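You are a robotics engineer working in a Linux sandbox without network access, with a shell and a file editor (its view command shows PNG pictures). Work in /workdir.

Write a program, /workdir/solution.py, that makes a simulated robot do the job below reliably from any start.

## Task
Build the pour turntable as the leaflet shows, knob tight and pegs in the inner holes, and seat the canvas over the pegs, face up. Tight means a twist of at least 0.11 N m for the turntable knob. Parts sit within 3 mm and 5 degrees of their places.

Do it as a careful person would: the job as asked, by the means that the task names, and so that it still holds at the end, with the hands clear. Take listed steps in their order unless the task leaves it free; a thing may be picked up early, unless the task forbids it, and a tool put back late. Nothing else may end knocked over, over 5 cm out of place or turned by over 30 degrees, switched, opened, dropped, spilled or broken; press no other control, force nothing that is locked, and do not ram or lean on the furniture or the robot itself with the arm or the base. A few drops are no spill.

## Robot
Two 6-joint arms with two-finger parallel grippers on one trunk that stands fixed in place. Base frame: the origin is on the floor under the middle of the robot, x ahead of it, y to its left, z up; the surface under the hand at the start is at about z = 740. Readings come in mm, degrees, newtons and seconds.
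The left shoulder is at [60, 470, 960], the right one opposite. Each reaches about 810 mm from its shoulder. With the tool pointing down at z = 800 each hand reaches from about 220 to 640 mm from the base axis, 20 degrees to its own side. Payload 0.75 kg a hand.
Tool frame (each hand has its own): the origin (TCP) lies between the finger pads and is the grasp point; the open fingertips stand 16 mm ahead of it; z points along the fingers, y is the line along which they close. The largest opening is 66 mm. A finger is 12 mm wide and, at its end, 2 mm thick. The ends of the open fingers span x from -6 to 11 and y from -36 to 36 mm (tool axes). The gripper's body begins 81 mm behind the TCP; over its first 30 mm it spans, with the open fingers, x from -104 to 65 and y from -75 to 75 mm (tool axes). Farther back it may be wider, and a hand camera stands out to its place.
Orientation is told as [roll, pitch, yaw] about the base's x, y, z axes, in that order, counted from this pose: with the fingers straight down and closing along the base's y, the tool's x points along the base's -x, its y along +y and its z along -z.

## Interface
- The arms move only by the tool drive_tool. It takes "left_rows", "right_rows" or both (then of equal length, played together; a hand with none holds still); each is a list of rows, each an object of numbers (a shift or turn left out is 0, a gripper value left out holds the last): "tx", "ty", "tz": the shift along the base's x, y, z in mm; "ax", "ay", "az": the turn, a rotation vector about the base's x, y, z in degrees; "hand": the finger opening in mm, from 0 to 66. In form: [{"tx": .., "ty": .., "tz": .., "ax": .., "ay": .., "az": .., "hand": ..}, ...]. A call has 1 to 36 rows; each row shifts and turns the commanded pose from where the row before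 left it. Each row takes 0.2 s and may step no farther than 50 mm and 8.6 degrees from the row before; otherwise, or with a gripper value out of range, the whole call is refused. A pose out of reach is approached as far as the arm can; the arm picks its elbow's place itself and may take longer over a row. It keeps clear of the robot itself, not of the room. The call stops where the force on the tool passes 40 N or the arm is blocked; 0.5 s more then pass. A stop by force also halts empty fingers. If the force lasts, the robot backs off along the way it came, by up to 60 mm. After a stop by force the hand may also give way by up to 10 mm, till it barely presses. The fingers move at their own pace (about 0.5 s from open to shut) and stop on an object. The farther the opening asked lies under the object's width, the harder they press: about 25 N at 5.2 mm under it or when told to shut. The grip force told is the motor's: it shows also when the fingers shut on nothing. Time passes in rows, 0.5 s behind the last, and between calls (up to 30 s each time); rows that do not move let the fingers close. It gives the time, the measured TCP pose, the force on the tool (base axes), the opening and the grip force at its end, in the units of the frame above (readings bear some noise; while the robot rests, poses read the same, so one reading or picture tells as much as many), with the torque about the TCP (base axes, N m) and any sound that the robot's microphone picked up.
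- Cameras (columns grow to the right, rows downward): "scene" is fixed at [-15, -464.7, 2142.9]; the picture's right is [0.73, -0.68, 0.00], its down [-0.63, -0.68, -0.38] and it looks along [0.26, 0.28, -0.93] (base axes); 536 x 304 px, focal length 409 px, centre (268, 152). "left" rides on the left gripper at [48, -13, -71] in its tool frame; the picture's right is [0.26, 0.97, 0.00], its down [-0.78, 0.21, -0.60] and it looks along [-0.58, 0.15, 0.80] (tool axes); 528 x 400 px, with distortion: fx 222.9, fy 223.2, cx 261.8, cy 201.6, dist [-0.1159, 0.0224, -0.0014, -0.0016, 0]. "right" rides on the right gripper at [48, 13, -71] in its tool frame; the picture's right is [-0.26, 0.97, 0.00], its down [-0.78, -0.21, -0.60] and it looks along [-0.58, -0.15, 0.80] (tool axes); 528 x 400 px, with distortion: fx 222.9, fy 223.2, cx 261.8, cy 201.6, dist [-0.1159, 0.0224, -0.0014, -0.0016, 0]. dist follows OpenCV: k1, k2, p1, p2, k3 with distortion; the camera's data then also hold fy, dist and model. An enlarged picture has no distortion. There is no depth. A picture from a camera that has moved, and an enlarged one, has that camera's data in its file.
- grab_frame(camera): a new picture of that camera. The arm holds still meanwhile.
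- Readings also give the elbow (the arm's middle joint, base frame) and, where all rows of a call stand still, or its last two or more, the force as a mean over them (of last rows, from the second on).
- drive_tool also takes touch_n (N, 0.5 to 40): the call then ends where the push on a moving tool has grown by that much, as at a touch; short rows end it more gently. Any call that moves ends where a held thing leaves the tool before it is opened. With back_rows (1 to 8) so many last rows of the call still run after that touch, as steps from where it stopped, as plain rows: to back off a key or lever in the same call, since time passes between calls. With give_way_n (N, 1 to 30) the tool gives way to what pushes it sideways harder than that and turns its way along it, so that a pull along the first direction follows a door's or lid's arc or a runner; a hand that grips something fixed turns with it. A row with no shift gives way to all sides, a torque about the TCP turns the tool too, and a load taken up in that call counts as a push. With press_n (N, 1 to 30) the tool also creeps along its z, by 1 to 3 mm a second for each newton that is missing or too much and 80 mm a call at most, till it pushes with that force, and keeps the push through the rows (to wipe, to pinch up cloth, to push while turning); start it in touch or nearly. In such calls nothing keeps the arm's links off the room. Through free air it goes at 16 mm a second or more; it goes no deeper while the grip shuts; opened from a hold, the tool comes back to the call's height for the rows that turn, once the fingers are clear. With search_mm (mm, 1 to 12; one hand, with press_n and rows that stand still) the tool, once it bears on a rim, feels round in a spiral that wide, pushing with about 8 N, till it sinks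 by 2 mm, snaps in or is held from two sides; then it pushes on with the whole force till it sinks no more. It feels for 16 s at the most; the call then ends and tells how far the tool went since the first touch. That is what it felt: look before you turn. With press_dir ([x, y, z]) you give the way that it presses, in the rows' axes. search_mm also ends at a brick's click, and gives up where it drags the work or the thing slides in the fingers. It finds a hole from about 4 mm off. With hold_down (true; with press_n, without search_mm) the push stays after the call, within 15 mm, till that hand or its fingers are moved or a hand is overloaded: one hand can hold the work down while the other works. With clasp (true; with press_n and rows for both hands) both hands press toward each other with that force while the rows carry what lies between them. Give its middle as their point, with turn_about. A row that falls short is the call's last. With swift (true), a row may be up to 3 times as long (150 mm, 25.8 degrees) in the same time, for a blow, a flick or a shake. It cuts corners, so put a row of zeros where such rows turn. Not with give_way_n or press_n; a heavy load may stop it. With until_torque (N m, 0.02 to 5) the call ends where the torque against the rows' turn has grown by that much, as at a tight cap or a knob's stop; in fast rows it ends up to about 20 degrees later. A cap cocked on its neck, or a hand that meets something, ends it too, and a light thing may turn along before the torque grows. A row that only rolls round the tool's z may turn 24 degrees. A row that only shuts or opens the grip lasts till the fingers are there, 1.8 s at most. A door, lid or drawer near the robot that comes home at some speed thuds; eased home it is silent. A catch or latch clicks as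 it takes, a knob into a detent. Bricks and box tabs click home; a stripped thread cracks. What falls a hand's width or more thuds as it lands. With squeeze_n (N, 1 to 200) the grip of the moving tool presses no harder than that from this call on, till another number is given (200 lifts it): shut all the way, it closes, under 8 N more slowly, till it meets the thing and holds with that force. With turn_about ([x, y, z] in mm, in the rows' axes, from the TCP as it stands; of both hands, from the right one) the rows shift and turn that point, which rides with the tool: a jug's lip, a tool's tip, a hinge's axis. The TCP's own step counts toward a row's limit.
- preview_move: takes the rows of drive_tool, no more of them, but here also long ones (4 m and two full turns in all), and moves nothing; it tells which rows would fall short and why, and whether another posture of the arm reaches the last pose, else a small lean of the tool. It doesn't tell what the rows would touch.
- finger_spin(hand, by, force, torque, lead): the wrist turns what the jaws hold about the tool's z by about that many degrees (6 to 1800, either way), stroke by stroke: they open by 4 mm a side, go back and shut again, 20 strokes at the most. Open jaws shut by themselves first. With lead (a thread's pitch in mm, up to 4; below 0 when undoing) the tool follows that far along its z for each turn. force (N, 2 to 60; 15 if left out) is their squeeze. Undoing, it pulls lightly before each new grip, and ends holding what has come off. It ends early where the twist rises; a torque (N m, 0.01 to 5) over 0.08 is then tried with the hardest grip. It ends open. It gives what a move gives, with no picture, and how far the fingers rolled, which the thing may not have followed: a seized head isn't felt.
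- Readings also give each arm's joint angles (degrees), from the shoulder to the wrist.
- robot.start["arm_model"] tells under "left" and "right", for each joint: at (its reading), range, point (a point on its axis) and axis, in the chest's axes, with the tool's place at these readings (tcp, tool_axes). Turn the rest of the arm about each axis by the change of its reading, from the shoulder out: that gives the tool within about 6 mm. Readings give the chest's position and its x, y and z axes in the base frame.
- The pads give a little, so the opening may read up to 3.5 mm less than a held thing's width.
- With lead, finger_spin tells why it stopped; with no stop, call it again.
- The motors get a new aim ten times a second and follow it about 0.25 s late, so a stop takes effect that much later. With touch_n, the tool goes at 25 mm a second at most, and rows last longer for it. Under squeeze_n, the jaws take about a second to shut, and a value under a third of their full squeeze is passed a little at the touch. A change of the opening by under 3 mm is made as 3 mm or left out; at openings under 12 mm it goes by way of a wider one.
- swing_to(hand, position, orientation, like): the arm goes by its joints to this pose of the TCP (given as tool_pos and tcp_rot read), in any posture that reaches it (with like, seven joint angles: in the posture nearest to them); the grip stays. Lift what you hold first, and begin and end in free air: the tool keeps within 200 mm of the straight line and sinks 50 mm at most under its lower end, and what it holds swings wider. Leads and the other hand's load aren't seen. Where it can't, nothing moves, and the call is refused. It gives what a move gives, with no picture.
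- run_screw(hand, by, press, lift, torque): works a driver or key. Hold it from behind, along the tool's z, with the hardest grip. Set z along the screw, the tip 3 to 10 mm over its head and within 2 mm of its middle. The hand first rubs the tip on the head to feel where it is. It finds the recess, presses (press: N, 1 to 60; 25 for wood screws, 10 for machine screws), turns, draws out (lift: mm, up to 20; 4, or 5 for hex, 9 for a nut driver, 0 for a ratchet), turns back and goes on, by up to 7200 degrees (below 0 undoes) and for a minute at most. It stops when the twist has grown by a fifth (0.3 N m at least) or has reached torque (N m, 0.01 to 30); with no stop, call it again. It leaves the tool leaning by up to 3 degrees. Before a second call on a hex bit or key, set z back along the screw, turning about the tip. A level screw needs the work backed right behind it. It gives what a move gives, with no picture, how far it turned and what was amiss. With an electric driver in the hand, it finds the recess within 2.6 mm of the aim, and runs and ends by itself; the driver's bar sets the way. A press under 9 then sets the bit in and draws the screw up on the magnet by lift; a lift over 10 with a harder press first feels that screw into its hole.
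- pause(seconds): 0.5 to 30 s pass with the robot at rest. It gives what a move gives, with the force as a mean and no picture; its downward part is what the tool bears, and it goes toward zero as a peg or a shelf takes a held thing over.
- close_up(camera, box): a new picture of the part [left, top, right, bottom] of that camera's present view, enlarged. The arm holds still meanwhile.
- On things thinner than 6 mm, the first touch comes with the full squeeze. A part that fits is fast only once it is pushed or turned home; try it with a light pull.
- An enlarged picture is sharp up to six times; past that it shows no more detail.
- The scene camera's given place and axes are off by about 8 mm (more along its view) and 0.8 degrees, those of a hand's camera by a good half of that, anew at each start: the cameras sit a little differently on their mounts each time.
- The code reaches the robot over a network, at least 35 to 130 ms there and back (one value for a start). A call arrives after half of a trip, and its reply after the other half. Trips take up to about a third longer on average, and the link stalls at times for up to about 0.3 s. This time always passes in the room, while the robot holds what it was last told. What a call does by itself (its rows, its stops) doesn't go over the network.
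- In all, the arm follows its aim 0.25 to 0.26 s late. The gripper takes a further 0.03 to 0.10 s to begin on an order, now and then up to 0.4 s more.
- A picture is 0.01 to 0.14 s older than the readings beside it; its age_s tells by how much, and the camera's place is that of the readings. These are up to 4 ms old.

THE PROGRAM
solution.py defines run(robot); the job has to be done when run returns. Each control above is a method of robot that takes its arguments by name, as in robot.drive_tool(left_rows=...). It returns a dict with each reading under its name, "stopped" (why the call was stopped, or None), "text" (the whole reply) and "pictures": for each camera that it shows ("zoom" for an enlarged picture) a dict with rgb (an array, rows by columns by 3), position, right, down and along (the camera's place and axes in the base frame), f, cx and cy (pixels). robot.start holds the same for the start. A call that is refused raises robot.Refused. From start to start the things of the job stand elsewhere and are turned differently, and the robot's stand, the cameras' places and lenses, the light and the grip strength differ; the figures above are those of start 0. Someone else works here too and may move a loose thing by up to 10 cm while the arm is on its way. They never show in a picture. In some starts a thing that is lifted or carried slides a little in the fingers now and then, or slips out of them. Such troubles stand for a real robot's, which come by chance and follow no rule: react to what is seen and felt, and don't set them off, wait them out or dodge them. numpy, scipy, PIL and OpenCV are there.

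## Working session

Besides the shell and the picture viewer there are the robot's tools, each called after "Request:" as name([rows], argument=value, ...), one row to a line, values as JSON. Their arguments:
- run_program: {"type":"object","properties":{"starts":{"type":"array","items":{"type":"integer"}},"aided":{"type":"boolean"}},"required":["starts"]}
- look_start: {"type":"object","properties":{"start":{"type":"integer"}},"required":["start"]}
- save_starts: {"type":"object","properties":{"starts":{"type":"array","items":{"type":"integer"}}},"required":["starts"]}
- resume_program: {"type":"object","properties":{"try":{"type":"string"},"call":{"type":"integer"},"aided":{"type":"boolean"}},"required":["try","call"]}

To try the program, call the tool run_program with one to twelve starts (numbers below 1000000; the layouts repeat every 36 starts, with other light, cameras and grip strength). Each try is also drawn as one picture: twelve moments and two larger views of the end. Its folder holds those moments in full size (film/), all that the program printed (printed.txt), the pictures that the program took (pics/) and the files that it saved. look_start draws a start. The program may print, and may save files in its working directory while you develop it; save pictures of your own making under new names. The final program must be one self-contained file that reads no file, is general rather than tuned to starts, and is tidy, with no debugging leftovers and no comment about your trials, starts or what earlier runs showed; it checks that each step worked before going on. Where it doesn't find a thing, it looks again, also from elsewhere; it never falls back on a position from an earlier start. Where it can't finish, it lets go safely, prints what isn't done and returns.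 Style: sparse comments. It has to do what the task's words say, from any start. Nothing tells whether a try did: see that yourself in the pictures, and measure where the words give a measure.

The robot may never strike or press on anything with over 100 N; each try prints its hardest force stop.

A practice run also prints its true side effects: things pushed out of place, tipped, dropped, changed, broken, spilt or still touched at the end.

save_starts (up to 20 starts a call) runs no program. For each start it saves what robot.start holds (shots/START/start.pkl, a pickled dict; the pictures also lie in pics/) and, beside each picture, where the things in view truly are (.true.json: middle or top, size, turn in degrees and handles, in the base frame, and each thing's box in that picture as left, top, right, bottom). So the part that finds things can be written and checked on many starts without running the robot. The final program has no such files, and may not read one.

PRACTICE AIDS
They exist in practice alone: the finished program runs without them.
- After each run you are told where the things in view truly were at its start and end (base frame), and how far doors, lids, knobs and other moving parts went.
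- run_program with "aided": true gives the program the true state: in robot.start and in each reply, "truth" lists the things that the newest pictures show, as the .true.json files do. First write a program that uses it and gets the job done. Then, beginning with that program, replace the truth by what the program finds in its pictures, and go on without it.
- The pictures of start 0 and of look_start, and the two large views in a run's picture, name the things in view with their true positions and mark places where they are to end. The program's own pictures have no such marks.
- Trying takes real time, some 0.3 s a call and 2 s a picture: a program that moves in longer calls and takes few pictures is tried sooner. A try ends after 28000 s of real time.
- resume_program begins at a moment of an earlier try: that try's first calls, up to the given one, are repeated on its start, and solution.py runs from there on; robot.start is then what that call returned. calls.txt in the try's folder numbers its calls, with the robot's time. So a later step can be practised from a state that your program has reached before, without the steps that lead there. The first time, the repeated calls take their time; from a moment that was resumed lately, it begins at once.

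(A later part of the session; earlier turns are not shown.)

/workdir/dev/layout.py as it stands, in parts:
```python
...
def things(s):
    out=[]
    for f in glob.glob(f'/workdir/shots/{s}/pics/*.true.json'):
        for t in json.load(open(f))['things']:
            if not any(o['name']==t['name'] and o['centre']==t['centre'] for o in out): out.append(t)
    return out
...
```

```bash
cd /workdir && cat src/g_worker.py
```

```text
# ---------------------------------------------------------------- looking and moving about

Sight = collections.namedtuple('Sight', 'pose share q seen info')
LOOSE = ('hub', 'blue arm', 'silver arm', 'collar', 'knob', 'bearing', 'peg')


def facing(yaw, lean=0.0, cant=0.0):
    """A tool's axes: yaw about the upright, lean about the line of closing, cant about the third axis."""
    return turn((0, 0, yaw)) @ turn((0, lean, 0)) @ turn((cant, 0, 0)) @ DOWN


def is_lying(thing):
    return tilt_of(thing.pose) > 60 * DEG


def lying_peg(xy, yaw):
    """A peg on its side, its body's middle at xy and its pin toward yaw."""
    return shift(*xy, TABLE + 11.5) @ spin(z=yaw) @ spin(y=np.pi / 2) @ shift(z=-22.4)


class Worker:
    def __init__(self, robot):
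        self.robot = robot
        self.arms = self.left, self.right = Arm(robot, 'left'), Arm(robot, 'right')
        self.scene = SceneCamera(robot.start['pictures']['scene'])
        self.world = World([self.left, self.right, self.scene])
        self.part = {kind: Thing(kind) for kind in SHAPES if kind != 'peg'}
        self.pegs = [Thing('peg') for _ in range(4)]
        self.world.things = list(self.part.values()) + self.pegs
        self.part['platform'].rest(shift(z=TABLE))
        self.margin = {arm: 55.0 for arm in self.arms}
        self.table_front, self.duds = 280.0, []

    def room(self, arm, T, bodies, far, width=None, load=None):
        """The least distance from the hand and its load to the table and the bodies."""
        points, room = arm.cloud(width, load)
        P = apply(T, points)
        return min(clearances(bodies, P, room, far).min(), (P[:, 2] - room).min() - TABLE)

    def go(self, arm, T=None, q=None, width=None, bend=1):
        """Move through free air, over whatever is in the way."""
        other = self.arms[arm is self.left]
        if q is None:
            q = arm.joints(T, bend)
        if q is not arm.park and not other.stays:
            self.go_park(other)
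        start, margin, bodies = arm.want, self.margin[arm], self.world.bodies()
        wide = max(arm.width, width or 0)
        room = lambda q: self.room(arm, arm.tool(q), bodies, margin, wide, arm.load)
        ends = [(arm.tool(end)[:3, 3], room(end) - 4) for end in (start, q)]

        def raised(q, z):
            T = arm.tool(q)
            return q if T[2, 3] > z - 10 else arm.joints(arm.within_reach(shift(z=z - T[2, 3]) @ T), np.sign(q[4]))

        best = (np.inf, None)
        for z in (0, 830, 870, 910, 960, 1030, 1100):
            stops = [start, raised(start, z), raised(q, z), q]
            if z and not all(np.abs(stop[4]) > 8 * DEG and np.abs(stop[[3, 5]]).max() < 171 * DEG for stop in stops):
                continue
            lack = 0.0
            for a, b in zip(stops, stops[1:]):
                for t in np.linspace(0, 1, int(np.abs(b - a) @ (500, 500, 300, 200, 200, 130) / 30) + 2)[1:]:
                    between = a + (b - a) * t
                    p = arm.tool(between)[:3, 3]
                    lack = max(lack, min(margin, *(c + 0.15 * norm(p - e) for e, c in ends)) - room(between))
                    if lack > best[0]:
                        break
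            best = min(best, (lack, [b for a, b in zip(stops, stops[1:]) if b is not a]), key=lambda way: way[0])
            if lack <= 0:
                break
        if best[0] > margin - 6:
            raise Trouble(f'the {arm.name} hand has no clear way')
        if not arm.glide(best[1], hand=width):
            self.check_grip(arm)
            raise Trouble(f'the {arm.name} hand was stopped: {arm.stopped}')

    def go_park(self, arm):
        if norm(arm.want - arm.park) > 0.01:
            self.unbend(arm, 1)
            self.go(arm, q=arm.park)

    def unbend(self, arm, bend):
        """Change the way the wrist is bent, high over the arm's own side."""
        if arm.bend != bend:
            high = np.array([-arm.side * 25, -25, 100, 0, 40, 0]) * DEG
            self.go(arm, q=high * (1, 1, 1, 1, arm.bend, 1))
            arm.swing(high * (1, 1, 1, 1, bend, 1))

    def check_grip(self, arm):
        if arm.held and (arm.width < arm.grip - 4 or 'left the' in str(arm.stopped)):
            thing, arm.held = arm.held, None
            thing.fix(None, None)
            raise Trouble(f'the {thing.kind} slipped out of the fingers')

    def hider(self, arm, q, thing):
        """A test of which points, in the camera's frame, lie behind the fingers or other things."""
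        C, tool = arm.camera(q), arm.tool(q)
        others = [(tool, finger_shape(round(arm.width)), 1.5)]
        for other in self.world.things:
            if other.known and other is not thing and other.kind != 'platform':
                T = tool @ other.local if other.holder is arm else other.pose
                way, to = unit(thing.pose[:3, 3] - C[:3, 3]), T[:3, 3] - C[:3, 3]
                if norm(np.cross(way, to)) < other.shape.radius + thing.shape.radius + 30:
                    others.append((T, other.shape, 0.7))
        others = [(inv(T) @ C, shape, grow) for T, shape, grow in others]
        return lambda P: np.any([shape.hides(M[:3, 3], apply(M, P), grow) for M, shape, grow in others], axis=0)

    def see(self, arm, thing, sigma, guesses=None, focus=None, enough=0.5):
        """Take a picture and fit the thing in it, near its supposed pose or one of the guesses."""
        guesses = guesses or [(thing.pose, sigma)]
        T, held = guesses[0][0], thing.holder is arm

        def cov_at(T, sigma):
            cov = turned_cov(T[:3, :3], sigma)
            if held:
                return turned_cov(thing.local[:3, :3], sigma)
            if thing.mark and thing.mark.views:
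                cov += turned_cov(T[:3, :3], np.sqrt(np.diag(thing.mark.cov)[3:].max()) * np.array([0, 0, 0, 1, 1, 0]))
            return cov + self.world.doubt(arm, arm.q, T)

        points = np.vstack([apply(T, thing.shape.P if focus is None else focus) for T, _ in guesses])
        picture, q = arm.snap(points, 2.5 * np.sqrt(np.diag(cov_at(*guesses[0]))[3:].max()) + 3)
        if picture is None:
            return None
        C, hidden, best = arm.camera(q), self.hider(arm, q, thing), None
        for T, sigma in guesses:
            expected = inv(arm.camera() if held else C) @ T
            fit = locate(picture, thing.shape, expected, cov_at(T, sigma), hidden)
            if fit and (best is None or fit.share > best.share):
                best = fit
            if best and best.share > 0.75:
                break
        if best is None or best.share < enough:
            return None
        ray = np.r_[0, 0, 0, inv(best.pose)[:3, 3]] * (0.002 + 0.2 / thing.shape.radius)
        noise = np.diag(spread(0.2, 0.2, 0.3, 0.3) ** 2) + np.outer(ray, ray)
        info = np.linalg.solve(np.eye(6) + best.info @ noise, best.info)
        return Sight((arm.camera() if held else C) @ best.pose, best.share, q, best.pose, info)

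    def learn(self, arm, thing, sight, anew=False):
        """Add a view of a thing on the table to all others."""
        if anew or thing.mark is None or norm(thing.pose[:2, 3] - sight.pose[:2, 3]) > 8 + 2 * self.margin[arm] - 40:
            thing.rest(self.resting(thing, sight.pose), spread(0.2, 60, 60, 0.4 if sight.pose[2, 3] < TABLE + 2.5 else 1))
        self.world.add_view(thing.mark, arm, sight.q, sight.seen, sight.info)
        self.world.adjust()
        thing.checked = True

    @staticmethod
    def resting(thing, T):
        """The pose made level and set down on what bears it."""
        if tilt_of(T) > 60 * DEG:
            return lying_peg(apply(T, (0, 0, 22.4))[:2], np.arctan2(T[1, 2], T[0, 2]))
        heights = {'peg': (0, 5), 'canvas': (CANVAS_REST,)}.get(thing.kind, (0,))
        return shift(*T[:2, 3], TABLE + min(heights, key=lambda z: abs(T[2, 3] - TABLE - z))) @ spin(z=yaw_of(T))

    def see_fingers(self, arm):
        """Fit the fingers' edges, which tells where the camera sits on the hand."""
        shape = finger_edges(arm.width)
        picture, q = arm.snap(apply(arm.pose, shape.P), 12)
        picture.smooth = np.minimum(picture.smooth, 9.0)
        T = arm.pose
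        J = World.slopes(arm, arm.q, T)[:, -6:]
        fit = locate(picture, shape, inv(arm.camera()) @ T, J @ np.diag(arm.sigma[-6:] ** 2) @ J.T,
                     lambda P: np.zeros(len(P), bool))
        if fit is None or fit.share < 0.55:
            return False
        noise = np.diag(spread(1, 1, 0.2, 0.4) ** 2)
        self.world.finger_views.append((arm, fit.pose, np.linalg.solve(np.eye(6) + fit.info @ noise, fit.info)))
        self.world.adjust()
        return True

    def viewpoints(self, arm, thing, distance, target=None, focus=None):
        """Postures, with their costs, from which the camera sees the thing well."""
        target = thing.middle if target is None else target
        bodies, found = self.world.bodies(), []
        for yaw, lean, off in itertools.product(range(0, 360, 30), (-30, -15, 0, 18), (28, 44, 60)):
            R, sight = facing(yaw * DEG, lean * DEG), np.array([-np.sin(off * DEG), 0.1 * arm.side, np.cos(off * DEG)])
            slant = np.arccos(-(R @ unit(sight))[2]) / DEG
            T = pose(R, target - R @ (distance * unit(sight) + arm.mount[:3, 3]))
            q = arm.joints(T, 1)
            cost = arm.strain(q) + ((slant - 32) / 16) ** 2
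            if cost < 6 and self.room(arm, T, bodies, self.margin[arm] + 1, load=arm.load) >= self.margin[arm]:
                into = inv(arm.camera(q)) @ thing.pose
                P = thing.shape.seen_from(inv(into)[:3, 3])[0][::4] if focus is None else focus
                P = apply(into, P)
                shows = ~self.hider(arm, q, thing)(P) & (np.abs(P[:, :2]) < P[:, 2:] * (1.1, 0.85)).all(1)
                found.append((cost + 8 * (1 - shows.mean()), q))
        return found

    def go_view(self, arm, thing, distance, near=None, unlike=(), **aim):
        """Go to a viewpoint near a posture and away from those that are given. False if there is none."""
        near = arm.want if near is None else near
        if not arm.held and arm.width < OPEN - 3:
            arm.fingers(OPEN)
        for distance in (distance, distance * 1.3, distance * 1.7):
            views = [(cost + 0.8 * norm(q - near) + sum(6 * np.exp(-2 * norm(q - old)) for old in unlike), q)
                     for cost, q in self.viewpoints(arm, thing, distance, **aim)]
            if views:
                self.go(arm, q=min(views, key=lambda view: view[0])[1])
                return True
        return False

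    def calibrate(self, arm, visits):
        """Look at things from several sides, and at the fingers, until the arm's errors are known."""
        good, tried = 0, []
        for thing, distance in visits + visits[:3]:
            if len(tried) >= len(visits) and good >= len(visits) - 1:
                break
            views = self.viewpoints(arm, thing, distance)
            if not views:
                continue
            apart = lambda q: min([norm((q - old) * (1, 1, 1, 2, 2, 1)) for old in tried] + [2.0])
            q = min(views, key=lambda view: view[0] - 2.5 * apart(view[1]))[1]
            self.go(arm, q=q, width=OPEN)
            tried.append(q)
            sight = self.see(arm, thing, spread(0.3, 3 if thing.kind == 'canvas' else 0.1, 2, 0.5))
            if sight:
                self.learn(arm, thing, sight)
                good += 1
            if sum(view[0] is arm for view in self.world.finger_views) < 3:
                arm.fingers((24, 44, 34)[len(tried) % 3])
                self.see_fingers(arm)
        if good < 3 or not any(view[0] is arm for view in self.world.finger_views):
            raise Trouble(f'the {arm.name} hand camera could not be calibrated')
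        self.margin[arm] = 20.0

    def scene_pictures(self):
        data = self.robot.start['pictures']['scene']
        full = np.array(data['rgb'].shape[1::-1], float)
        C = apply(inv(self.scene.camera()), [(x, y, TABLE) for x in range(170, 801, 20) for y in range(-700, 581, 20)])
        uv = C[:, :2] / C[:, 2:] * data['f'] + (data['cx'], data['cy'])
        uv = uv[((uv > 0) & (uv < full)).all(1)]
        size = full * min(data['f'] / C[:, 2].mean() / 0.62, 1)
        low, high = uv.min(0), uv.max(0)
        for corner in itertools.product(*map(np.linspace, low, high - size, np.ceil((high - low) / size / 0.97).astype(int))):
            corner = np.clip(corner, 0, full - size)
            if ((uv > corner) & (uv < corner + size)).all(1).any():
                yield Picture(self.robot.close_up(camera='scene', box=np.r_[corner, corner + size].tolist())['pictures']['zoom'])

    def read_map(self, eye, q, pictures):
        """Place the loose things, and any that are missing, where the pictures show them."""
        camera = eye.camera(q)
        table = TableMap(pictures, camera)
        if eye is self.scene:
            self.table_front = table.front_edge()

        def enter(thing, T):
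            known = thing.mark is not None and norm(thing.middle[:2] - T[:2, 3]) < 9
            if not known or not thing.checked:
                thing.rest(T)
                thing.checked = False
                ray = unit(inv(T @ shift(z=LOOKS.get(thing.kind, (0,))[-1] / 2))[:3, :3] @ (T[:3, 3] - camera[:3, 3]))
                info = np.zeros((6, 6))
                info[3:, 3:] = (np.eye(3) - np.outer(ray, ray)) / (2.0 if thing.kind in LOOSE + ('base',) else 5.0) ** 2
                self.world.add_view(thing.mark, eye, q, inv(camera) @ T, info)

        leaflet = self.part['leaflet']
        if not leaflet.known and (T := table.leaflet()) is not None:
            enter(leaflet, T)
        if leaflet.known:
            table.blank(leaflet.shape, leaflet.pose, 8, False)
        for thing in self.world.things:
            if thing.holder is not None and thing.kind != 'battens':
                table.blank(thing.shape, thing.pose, 4)
        for kind in LOOKS:
            if kind == 'collar':
                table.blank_clutter()
            if kind != 'peg':
                thing = self.part[kind]
                if thing.holder is None and (T := table.take(kind)) is not None:
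                    enter(thing, T)
        pegs = [peg for peg in self.pegs if peg.holder is None]
        spots = [T for T in (table.take('peg') for _ in range(len(pegs) + len(self.duds))) if T is not None]
        spots = [T for T in spots if all(norm(T[:2, 3] - dud) > 12 for dud in self.duds)][:len(pegs)]
        distance = lambda peg, T: norm(peg.middle[:2] - T[:2, 3]) if peg.known else 25 if eye is not self.scene else 500
        while spots:
            peg, k = min(itertools.product(pegs, range(len(spots))), key=lambda pair: distance(pair[0], spots[pair[1]]))
            enter(peg, spots.pop(k))
            pegs.remove(peg)
        self.world.adjust()

    def survey(self):
        for arm in self.arms:
            self.go_park(arm)
        self.read_map(self.scene, None, list(self.scene_pictures()))

    def search(self, missing):
        """Look for things with the scene camera, then with the hands from several places."""
        self.survey()
        for arm, x, y in ((self.right, 330, -130), (self.left, 300, 170), (self.right, 330, -470), (self.left, 280, 450),
                          (self.right, 520, -300), (self.left, 480, 230)):
            if all(thing.known for thing in missing):
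                return
            if not arm.held:
                self.go(arm, pose(facing(np.arctan2(y - arm.shoulder[1], x - 60), 30 * DEG), (x, y, 1090)), width=OPEN)
                picture, q = arm.snap(np.array([(u, v, TABLE) for u in range(150, 800, 50) for v in range(-700, 600, 50)]), 0)
                self.read_map(arm, q, [picture])
        for thing in missing:
            if not thing.known:
                raise Trouble(f'the {thing.kind} is nowhere to be seen')

    def guesses(self, thing, wide):
        """Poses that a thing on the table may have, with their spreads."""
        T = thing.pose
        if thing.kind != 'peg' or (thing.checked and wide < 5):
            loose_yaw = is_lying(thing) or thing.kind in ('hub', 'canvas') or 'arm' in thing.kind
            turns = (0, 30, 60) if thing.kind == 'hub' and not thing.checked else (0,)
            yaw = 12 if len(turns) > 1 else 3 if loose_yaw else 0.1
            return [(T @ spin(z=a * DEG), spread(0.5, yaw, wide, 0.6)) for a in turns]
        xy = thing.middle[:2]
        return ([(shift(*xy, TABLE + 2.5), spread(1, 0.1, wide, 2.5))]
                + [(lying_peg(xy, a * DEG), spread(1, 12, wide + 2, 0.6)) for a in range(0, 360, 30)])

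    def inspect(self, thing):
        """Make sure where a thing on the table is, and its near neighbours; look for it if it is not there."""
        tried = []
        for attempt in range(6):
            if not thing.known:
                self.search([thing])
            distance = {'base': 210, 'canvas': 260, 'hub': 190}.get(thing.kind, 200 if 'arm' in thing.kind else 160)
            arms = sorted(self.arms, key=lambda arm: norm(thing.middle - arm.shoulder) + 60 * arm.side)
            arm = next((arm for arm in arms if not arm.held and self.go_view(arm, thing, distance, unlike=tried)), None)
            if arm:
                tried.append(arm.want)
                sight = self.see(arm, thing, None, self.guesses(thing, 6))
                if sight:
                    self.learn(arm, thing, sight, anew=thing.checked or thing.kind in ('peg', 'hub'))
                    for other in self.world.standing([thing]):
                        if (other.kind in LOOSE and other.mark and not other.checked
                                and other.shape.solids and norm(apply(other.pose, other.shape.cloud) - thing.middle).min() < 75):
                            if sight := self.see(arm, other, None, self.guesses(other, 4)):
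                                self.learn(arm, other, sight, anew=other.kind in ('peg', 'hub'))
                    return
            if thing.checked or attempt % 2:
                if thing.kind == 'peg' and not thing.checked and attempt > 1:
                    self.duds.append(thing.middle[:2])
                thing.fix(None, None)
                thing.checked = False
        raise Trouble(f'the {thing.kind} could not be made out')
```

View /workdir/start0/pics/000_scene.png

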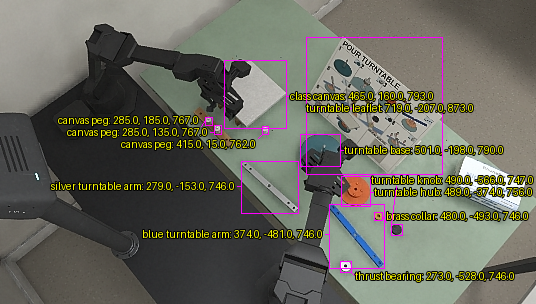

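```bash
cd /workdir && cat dev/layout.py dev/mont.py dev/elib.py; ls runs | head -40; ls runs/013_start0 runs/013_start0/pics; python3 -c "
import sys; sys.path.insert(0,'dev')
from layout import things
import pprint
pprint.pprint(things(0),width=200,compact=True)
"
```

```text
import json, glob, numpy as np, cv2, sys
def things(s):
    out=[]
    for f in glob.glob(f'/workdir/shots/{s}/pics/*.true.json'):
        for t in json.load(open(f))['things']:
            if not any(o['name']==t['name'] and o['centre']==t['centre'] for o in out): out.append(t)
    return out
if __name__=='__main__':
    tiles=[]; k=0.3
    col={'turntable base':(140,120,40),'thrust bearing':(160,160,160),'turntable hub':(30,110,240),'blue turntable arm':(230,80,0),'silver turntable arm':(150,150,150),'brass collar':(0,190,220),'canvas peg':(200,0,200),'class canvas':(100,100,100),'turntable knob':(0,0,0),'turntable leaflet':(0,160,0)}
    for s in range(24):
        im=np.full((220,390,3),255,np.uint8)
        P=lambda x,y:(int((600-y)*k),int((860-x)*k))
        for y in (470,-470): cv2.circle(im,P(60,y),int(590*k),(200,220,255),1)
        line=f'{s}:'
        for t in things(s):
            x,y,z=t['centre']; n=t['name']
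            if 'arm' in n or 'class' in n or 'leaf' in n:
                a=np.radians(t['yaw']); u=np.array([np.cos(a),np.sin(a)]); v=np.array([-u[1],u[0]])
                cv2.polylines(im,[np.array([P(*(np.array([x,y])+i*u*t['size'][0]/2+j*v*t['size'][1]/2)) for i,j in ((1,1),(1,-1),(-1,-1),(-1,1))])],True,col[n],2)
            else: cv2.circle(im,P(x,y),int(t['size'][0]/2*k),(0,0,255) if t['tilt'] else col[n],-1)
            if t['tilt']: line+=f' TILT {n} {t["centre"]} {t["yaw"]} {t["tilt"]}'
            if n=='turntable base': line+=f' base {x,y} R {np.hypot(x-60,y+470):.0f} L {np.hypot(x-60,y-470):.0f}'
            if n=='class canvas': line+=f' canvas {x,y} {t["yaw"]}'
        print(line, 'pegs',sum(t['name']=='canvas peg' for t in things(s)))
        cv2.putText(im,str(s),(3,15),0,.5,(0,0,0)); cv2.rectangle(im,(0,0),(389,219),(0,0,0)); tiles.append(im)
    cv2.imwrite('view/a.png',np.vstack([np.hstack(tiles[i:i+4]) for i in range(0,24,4)]))
import sys
from PIL import Image, ImageDraw
def mont(files, out, cols=2, scale=1.0, rot=0):
    ims=[Image.open(f).convert('RGB') for f in files]
    if rot: ims=[i.rotate(rot,expand=True) for i in ims]
    ims=[i.resize((int(i.width*scale),int(i.height*scale)),Image.LANCZOS) for i in ims]
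    w=max(i.width for i in ims); h=max(i.height for i in ims)
    rows=(len(ims)+cols-1)//cols
    M=Image.new('RGB',(w*cols,h*rows))
    d=ImageDraw.Draw(M)
    for k,i in enumerate(ims):
        M.paste(i,((k%cols)*w,(k//cols)*h))
        d.text(((k%cols)*w+3,(k//cols)*h+3),'/'.join(files[k].split('/')[-3::2])[-32:],fill=(255,255,0))
    M.save(out)
if __name__=='__main__':
    out=sys.argv[1]; cols=int(sys.argv[2]); scale=float(sys.argv[3]); 
    mont(sys.argv[4:],out,cols,scale)
import numpy as np, pickle, time, os
from scipy.spatial.transform import Rotation as Ro
np.set_printoptions(precision=2, suppress=True, linewidth=200)
D0 = np.diag([-1., 1., -1.])
def rot(rpy): return Ro.from_euler('xyz', rpy, degrees=True).as_matrix() @ D0
class E:
    def __init__(s, robot):
        s.r = robot; s.last = dict(robot.start); s.log = []; s.n = 0
        s.cmd = {h: s.pose(h) for h in ('left', 'right')}
    def pose(s, h): return np.array(s.last[h + '_tool_pos'], float), rot(s.last[h + '_tcp_rot'])
    def call(s, name, tag='', **k):
        r = getattr(s.r, name)(**k); s.n += 1
        s.last.update({a: b for a, b in r.items()})
        s.log.append((s.n, name, tag, k, r))
        return r
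    def goto(s, h, p, rpy=None, hand=None, step=30., quiet=False, **k):
        p0, R0 = s.cmd[h]; p = np.array(p, float)
        R = R0 if rpy is None else (rot(rpy) if np.shape(rpy) == (3,) else rpy)
        rv = Ro.from_matrix(R @ R0.T).as_rotvec(degrees=True); d = p - p0
        n = int(max(1, np.ceil(np.linalg.norm(d) / step), np.ceil(np.linalg.norm(rv) / 8)))
        row = dict(zip(('tx', 'ty', 'tz', 'ax', 'ay', 'az'), map(float, np.r_[d, rv] / n)))
        if hand is not None: row['hand'] = hand
        while n > 0:
            r = s.call('drive_tool', **{h + '_rows': [row] * min(n, 36)}, **k); n -= 36
        s.cmd[h] = (p, R)
        if not quiet: s.show(h)
        return r
    def show(s, h):
        p, R = s.pose(h); pc, Rc = s.cmd[h]
        print(s.n, h, 'cmd', pc, 'err', p - pc, 'rerr', Ro.from_matrix(R @ Rc.T).as_rotvec(degrees=True), 'F', s.last[h + '_ft_force'], 'w', s.last[h + '_width'], s.last['stopped'], 't', s.last['clock'])
    def zoom(s, cam, P, half, tag=''):
        if cam == 'scene': c = s.r.start['pictures']['scene']; pos, M = c['position'], np.array([c['right'], c['down'], c['along']]); dist = np.zeros(5)
        else:
            p, R = s.pose(cam); sg = 1 if cam == 'right' else -1
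            pos = p + R @ [48, 13 * sg, -71]; c = s.r.start['pictures'][cam]; dist = c['dist']
            M = np.array([[-.256 * sg, .967, 0], [-.776, -.206 * sg, -.596], [-.576, -.153 * sg, .803]]) @ R.T
        v = M @ (np.array(P) - pos); x = v[:2] / v[2]; r2 = x @ x
        u = x * (1 + dist[0] * r2 + dist[1] * r2 * r2) * c['f'] + [c['cx'], c['cy']]
        H, W = c['rgb'].shape[:2]; hw = np.array([half, half * H / W])
        u = np.clip(u, hw, [W, H] - hw)
        return s.call('close_up', tag, camera=cam, box=[float(a) for a in np.r_[u - hw, u + hw]])
    def save(s): pickle.dump((s.r.start, s.log), open('log.pkl', 'wb'))
002_start1
003_start0
004_start0
006_start0
007_start0
007_start2
008_start0
008_start1
008_start2
008_start3
008_start5
008_start7
009_start0
010_start3
011_start3
012_start3
013_start0
013_start1
013_start10
013_start11
013_start2
013_start3
013_start4
013_start5
013_start6
013_start7
013_start8
013_start9
runs/013_start0:
calls.txt
film
film.png
pics
printed.txt
solution.py
tiles.pkl

runs/013_start0/pics:
000_left.json
000_left.png
000_right.json
000_right.png
000_scene.json
000_scene.png
004_zoom.json
004_zoom.png
005_zoom.json
005_zoom.png
006_zoom.json
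006_zoom.png
007_zoom.json
007_zoom.png
008_zoom.json
008_zoom.png
009_zoom.json
009_zoom.png
010_scene.json
010_scene.png
[{'box': [300, 134, 340, 166], 'centre': [501.0, -198.0, 790.0], 'foot_top_z': [740.0, 840.0], 'name': 'turntable base', 'size': [160.0, 160.0, 100.0], 'tilt': 0, 'yaw': 95.0},
 {'box': [340, 261, 351, 272], 'centre': [273.0, -528.0, 746.0], 'foot_top_z': [740.0, 752.0], 'name': 'thrust bearing', 'size': [34.0, 34.0, 12.0], 'tilt': 0, 'yaw': 94.0},
 {'box': [341, 176, 370, 206], 'centre': [489.0, -374.0, 756.0], 'foot_top_z': [740.0, 773.0], 'name': 'turntable hub', 'size': [110.0, 110.0, 33.0], 'tilt': 0, 'yaw': 75.0},
 {'box': [329, 204, 384, 268], 'centre': [374.0, -481.0, 746.0], 'foot_top_z': [740.0, 752.0], 'name': 'blue turntable arm', 'size': [260.0, 20.0, 12.0], 'tilt': 0, 'yaw': -96.0},
 {'box': [241, 161, 298, 213], 'centre': [279.0, -153.0, 746.0], 'foot_top_z': [740.0, 752.0], 'name': 'silver turntable arm', 'size': [260.0, 20.0, 12.0], 'tilt': 0, 'yaw': 94.0},
 {'box': [374, 212, 382, 220], 'centre': [480.0, -493.0, 746.0], 'foot_top_z': [740.0, 752.0], 'name': 'brass collar', 'size': [26.0, 26.0, 12.0], 'tilt': 0, 'yaw': 42.0},
 {'centre': [390.0, 360.0, 762.0], 'foot_top_z': [740.0, 784.0], 'name': 'canvas peg', 'size': [23.0, 23.0, 44.0], 'tilt': 0, 'yaw': -59.0},
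 {'box': [205, 117, 212, 125], 'centre': [285.0, 185.0, 767.0], 'foot_top_z': [745.0, 789.0], 'name': 'canvas peg', 'size': [23.0, 23.0, 44.0], 'tilt': 0, 'yaw': -90.0},
 {'box': [214, 125, 221, 134], 'centre': [285.0, 135.0, 767.0], 'foot_top_z': [745.0, 789.0], 'name': 'canvas peg', 'size': [23.0, 23.0, 44.0], 'tilt': 0, 'yaw': -90.0},
 {'box': [262, 126, 268, 134], 'centre': [415.0, 15.0, 762.0], 'foot_top_z': [740.0, 784.0], 'name': 'canvas peg', 'size': [23.0, 23.0, 44.0], 'tilt': 0, 'yaw': 83.0},
 {'box': [224, 60, 286, 128], 'centre': [465.0, 160.0, 793.0], 'foot_top_z': [785.0, 802.0], 'name': 'class canvas', 'size': [203.0, 203.0, 17.0], 'tilt': 0, 'yaw': -90.0},
 {'box': [391, 224, 402, 235], 'centre': [490.0, -566.0, 747.0], 'foot_top_z': [740.0, 754.0], 'name': 'turntable knob', 'size': [34.0, 34.0, 14.0], 'tilt': 0, 'yaw': 80.0},
 {'box': [306, 37, 442, 174], 'centre': [719.0, -207.0, 873.0], 'foot_top_z': [740.0, 1005.0], 'name': 'turntable leaflet', 'size': [420.0, 193.0, 265.0], 'tilt': 0, 'yaw': -90.0}]
```

```bash
cd /workdir && python3 dev/layout.py && cat runs/013_start0/calls.txt | head -20; cat dev/s3.py
```

```text
0: base (501.0, -198.0) R 518 L 800 canvas (465.0, 160.0) -90.0 pegs 4
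1: base (393.0, 32.0) R 602 L 550 canvas (415.0, 260.0) -90.0 pegs 4
2: base (507.0, -143.0) R 554 L 759 TILT canvas peg [375.0, 215.0, 751.0] -91.0 90 canvas (515.0, 160.0) -90.0 pegs 4
3: base (601.0, -158.0) R 625 L 829 canvas (515.0, 160.0) -90.0 pegs 4
4: base (435.0, 68.0) R 656 L 550 canvas (415.0, 360.0) -90.0 pegs 2
5: base (450.0, -9.0) R 604 L 618 canvas (515.0, 310.0) -90.0 pegs 4
6: base (484.0, -90.0) R 569 L 702 canvas (515.0, 210.0) -90.0 pegs 4
7: base (480.0, 78.0) R 690 L 575 canvas (465.0, 310.0) -90.0 pegs 4
8: base (507.0, -11.0) R 641 L 657 canvas (415.0, 260.0) -90.0 pegs 4
9: base (567.0, -87.0) R 635 L 753 canvas (515.0, 210.0) -90.0 pegs 4
10: base (515.0, 8.0) R 660 L 648 canvas (465.0, 210.0) -90.0 pegs 4
11: base (425.0, 26.0) R 616 L 575 TILT canvas peg [287.0, 328.0, 751.0] 94.0 90 canvas (415.0, 260.0) -90.0 pegs 4
12: base (560.0, -238.0) R 551 L 867 canvas (565.0, 210.0) -90.0 pegs 4
13: base (547.0, 26.0) R 695 L 659 canvas (465.0, 260.0) -90.0 pegs 4
14: base (341.0, 47.0) R 588 L 508 canvas (415.0, 360.0) -90.0 pegs 4
15: base (539.0, -18.0) R 659 L 684 TILT canvas peg [444.0, 179.0, 751.0] -92.0 90 canvas (565.0, 210.0) -90.0 pegs 4
16: base (577.0, 7.0) R 703 L 694 TILT canvas peg [282.0, 400.0, 751.0] -90.0 90 canvas (515.0, 310.0) -90.0 pegs 4
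17: base (443.0, -101.0) R 532 L 688 canvas (465.0, 310.0) -90.0 pegs 4
18: base (590.0, -156.0) R 616 L 820 canvas (565.0, 160.0) -90.0 pegs 4
19: base (407.0, -21.0) R 567 L 601 canvas (465.0, 310.0) -90.0 pegs 4
20: base (454.0, -48.0) R 577 L 651 canvas (415.0, 260.0) -90.0 pegs 4
21: base (557.0, -82.0) R 631 L 743 TILT canvas peg [346.0, 176.0, 751.0] 91.0 90 canvas (465.0, 160.0) -90.0 pegs 4
22: base (390.0, -27.0) R 552 L 597 TILT canvas peg [359.0, 198.0, 751.0] -94.0 90 canvas (465.0, 210.0) -90.0 pegs 4
23: base (590.0, 23.0) R 724 L 693 canvas (515.0, 260.0) -90.0 pegs 4
1 3.4 s drive_tool
2 6.8 s drive_tool
3 6.9 s close_up
4 7.0 s close_up
5 7.1 s close_up
6 7.2 s close_up
7 7.4 s close_up
8 7.5 s close_up
9 7.6 s grab_frame
import sys,pickle,glob,time; sys.path.insert(0,'dev')
exec(''.join(open(f).read() for f in sorted(glob.glob('src/[a-d]_*.py'))))
from layout import things
NM={'base':'turntable base','bearing':'thrust bearing','hub':'turntable hub','blue arm':'blue turntable arm','silver arm':'silver turntable arm','collar':'brass collar','peg':'canvas peg','canvas':'class canvas','knob':'turntable knob'}
for s in range(12):
    t=pickle.load(open(f'runs/013_start{s}/tiles.pkl','rb')); t0=time.time(); th=t[-1]['truth']
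    pics=[Picture(d) for d in t[:-1]]; m=TableMap(pics,pics[0].told); L=m.leaflet(); out=f'{s} front {m.front_edge():.0f} leaf {None if L is None else (L[:2,3].round().tolist(),round(yaw_of(L)/DEG))}'
    if L is not None: m.blank(SHAPES['leaflet'],L,8,False)
    A=[];B=[];sc=[]
    for k in list(LOOKS)+['peg']*4:
        if k=='collar': m.blank_clutter()
        c=m.find(k)[0]; T=m.take(k); c2=m.find(k)[0] if k!='peg' else 0; sc.append(f'{k[:3]} {c:.2f}'+(f'/{c2:.2f}' if c2>.3 else ''))
        if T is not None and k in NM:
            cs=np.array([x['centre'][:2] for x in th if x['name']==NM[k]]); A.append(T[:2,3]); B.append(cs[norm(cs-T[:2,3]).argmin()])
    A=np.c_[A,np.ones(len(A))]; e=norm(A@np.linalg.lstsq(A,B,rcond=None)[0]-B)
    print(s,' '.join(sc[6:]),e.max().round())
print(time.time()-t0)
```

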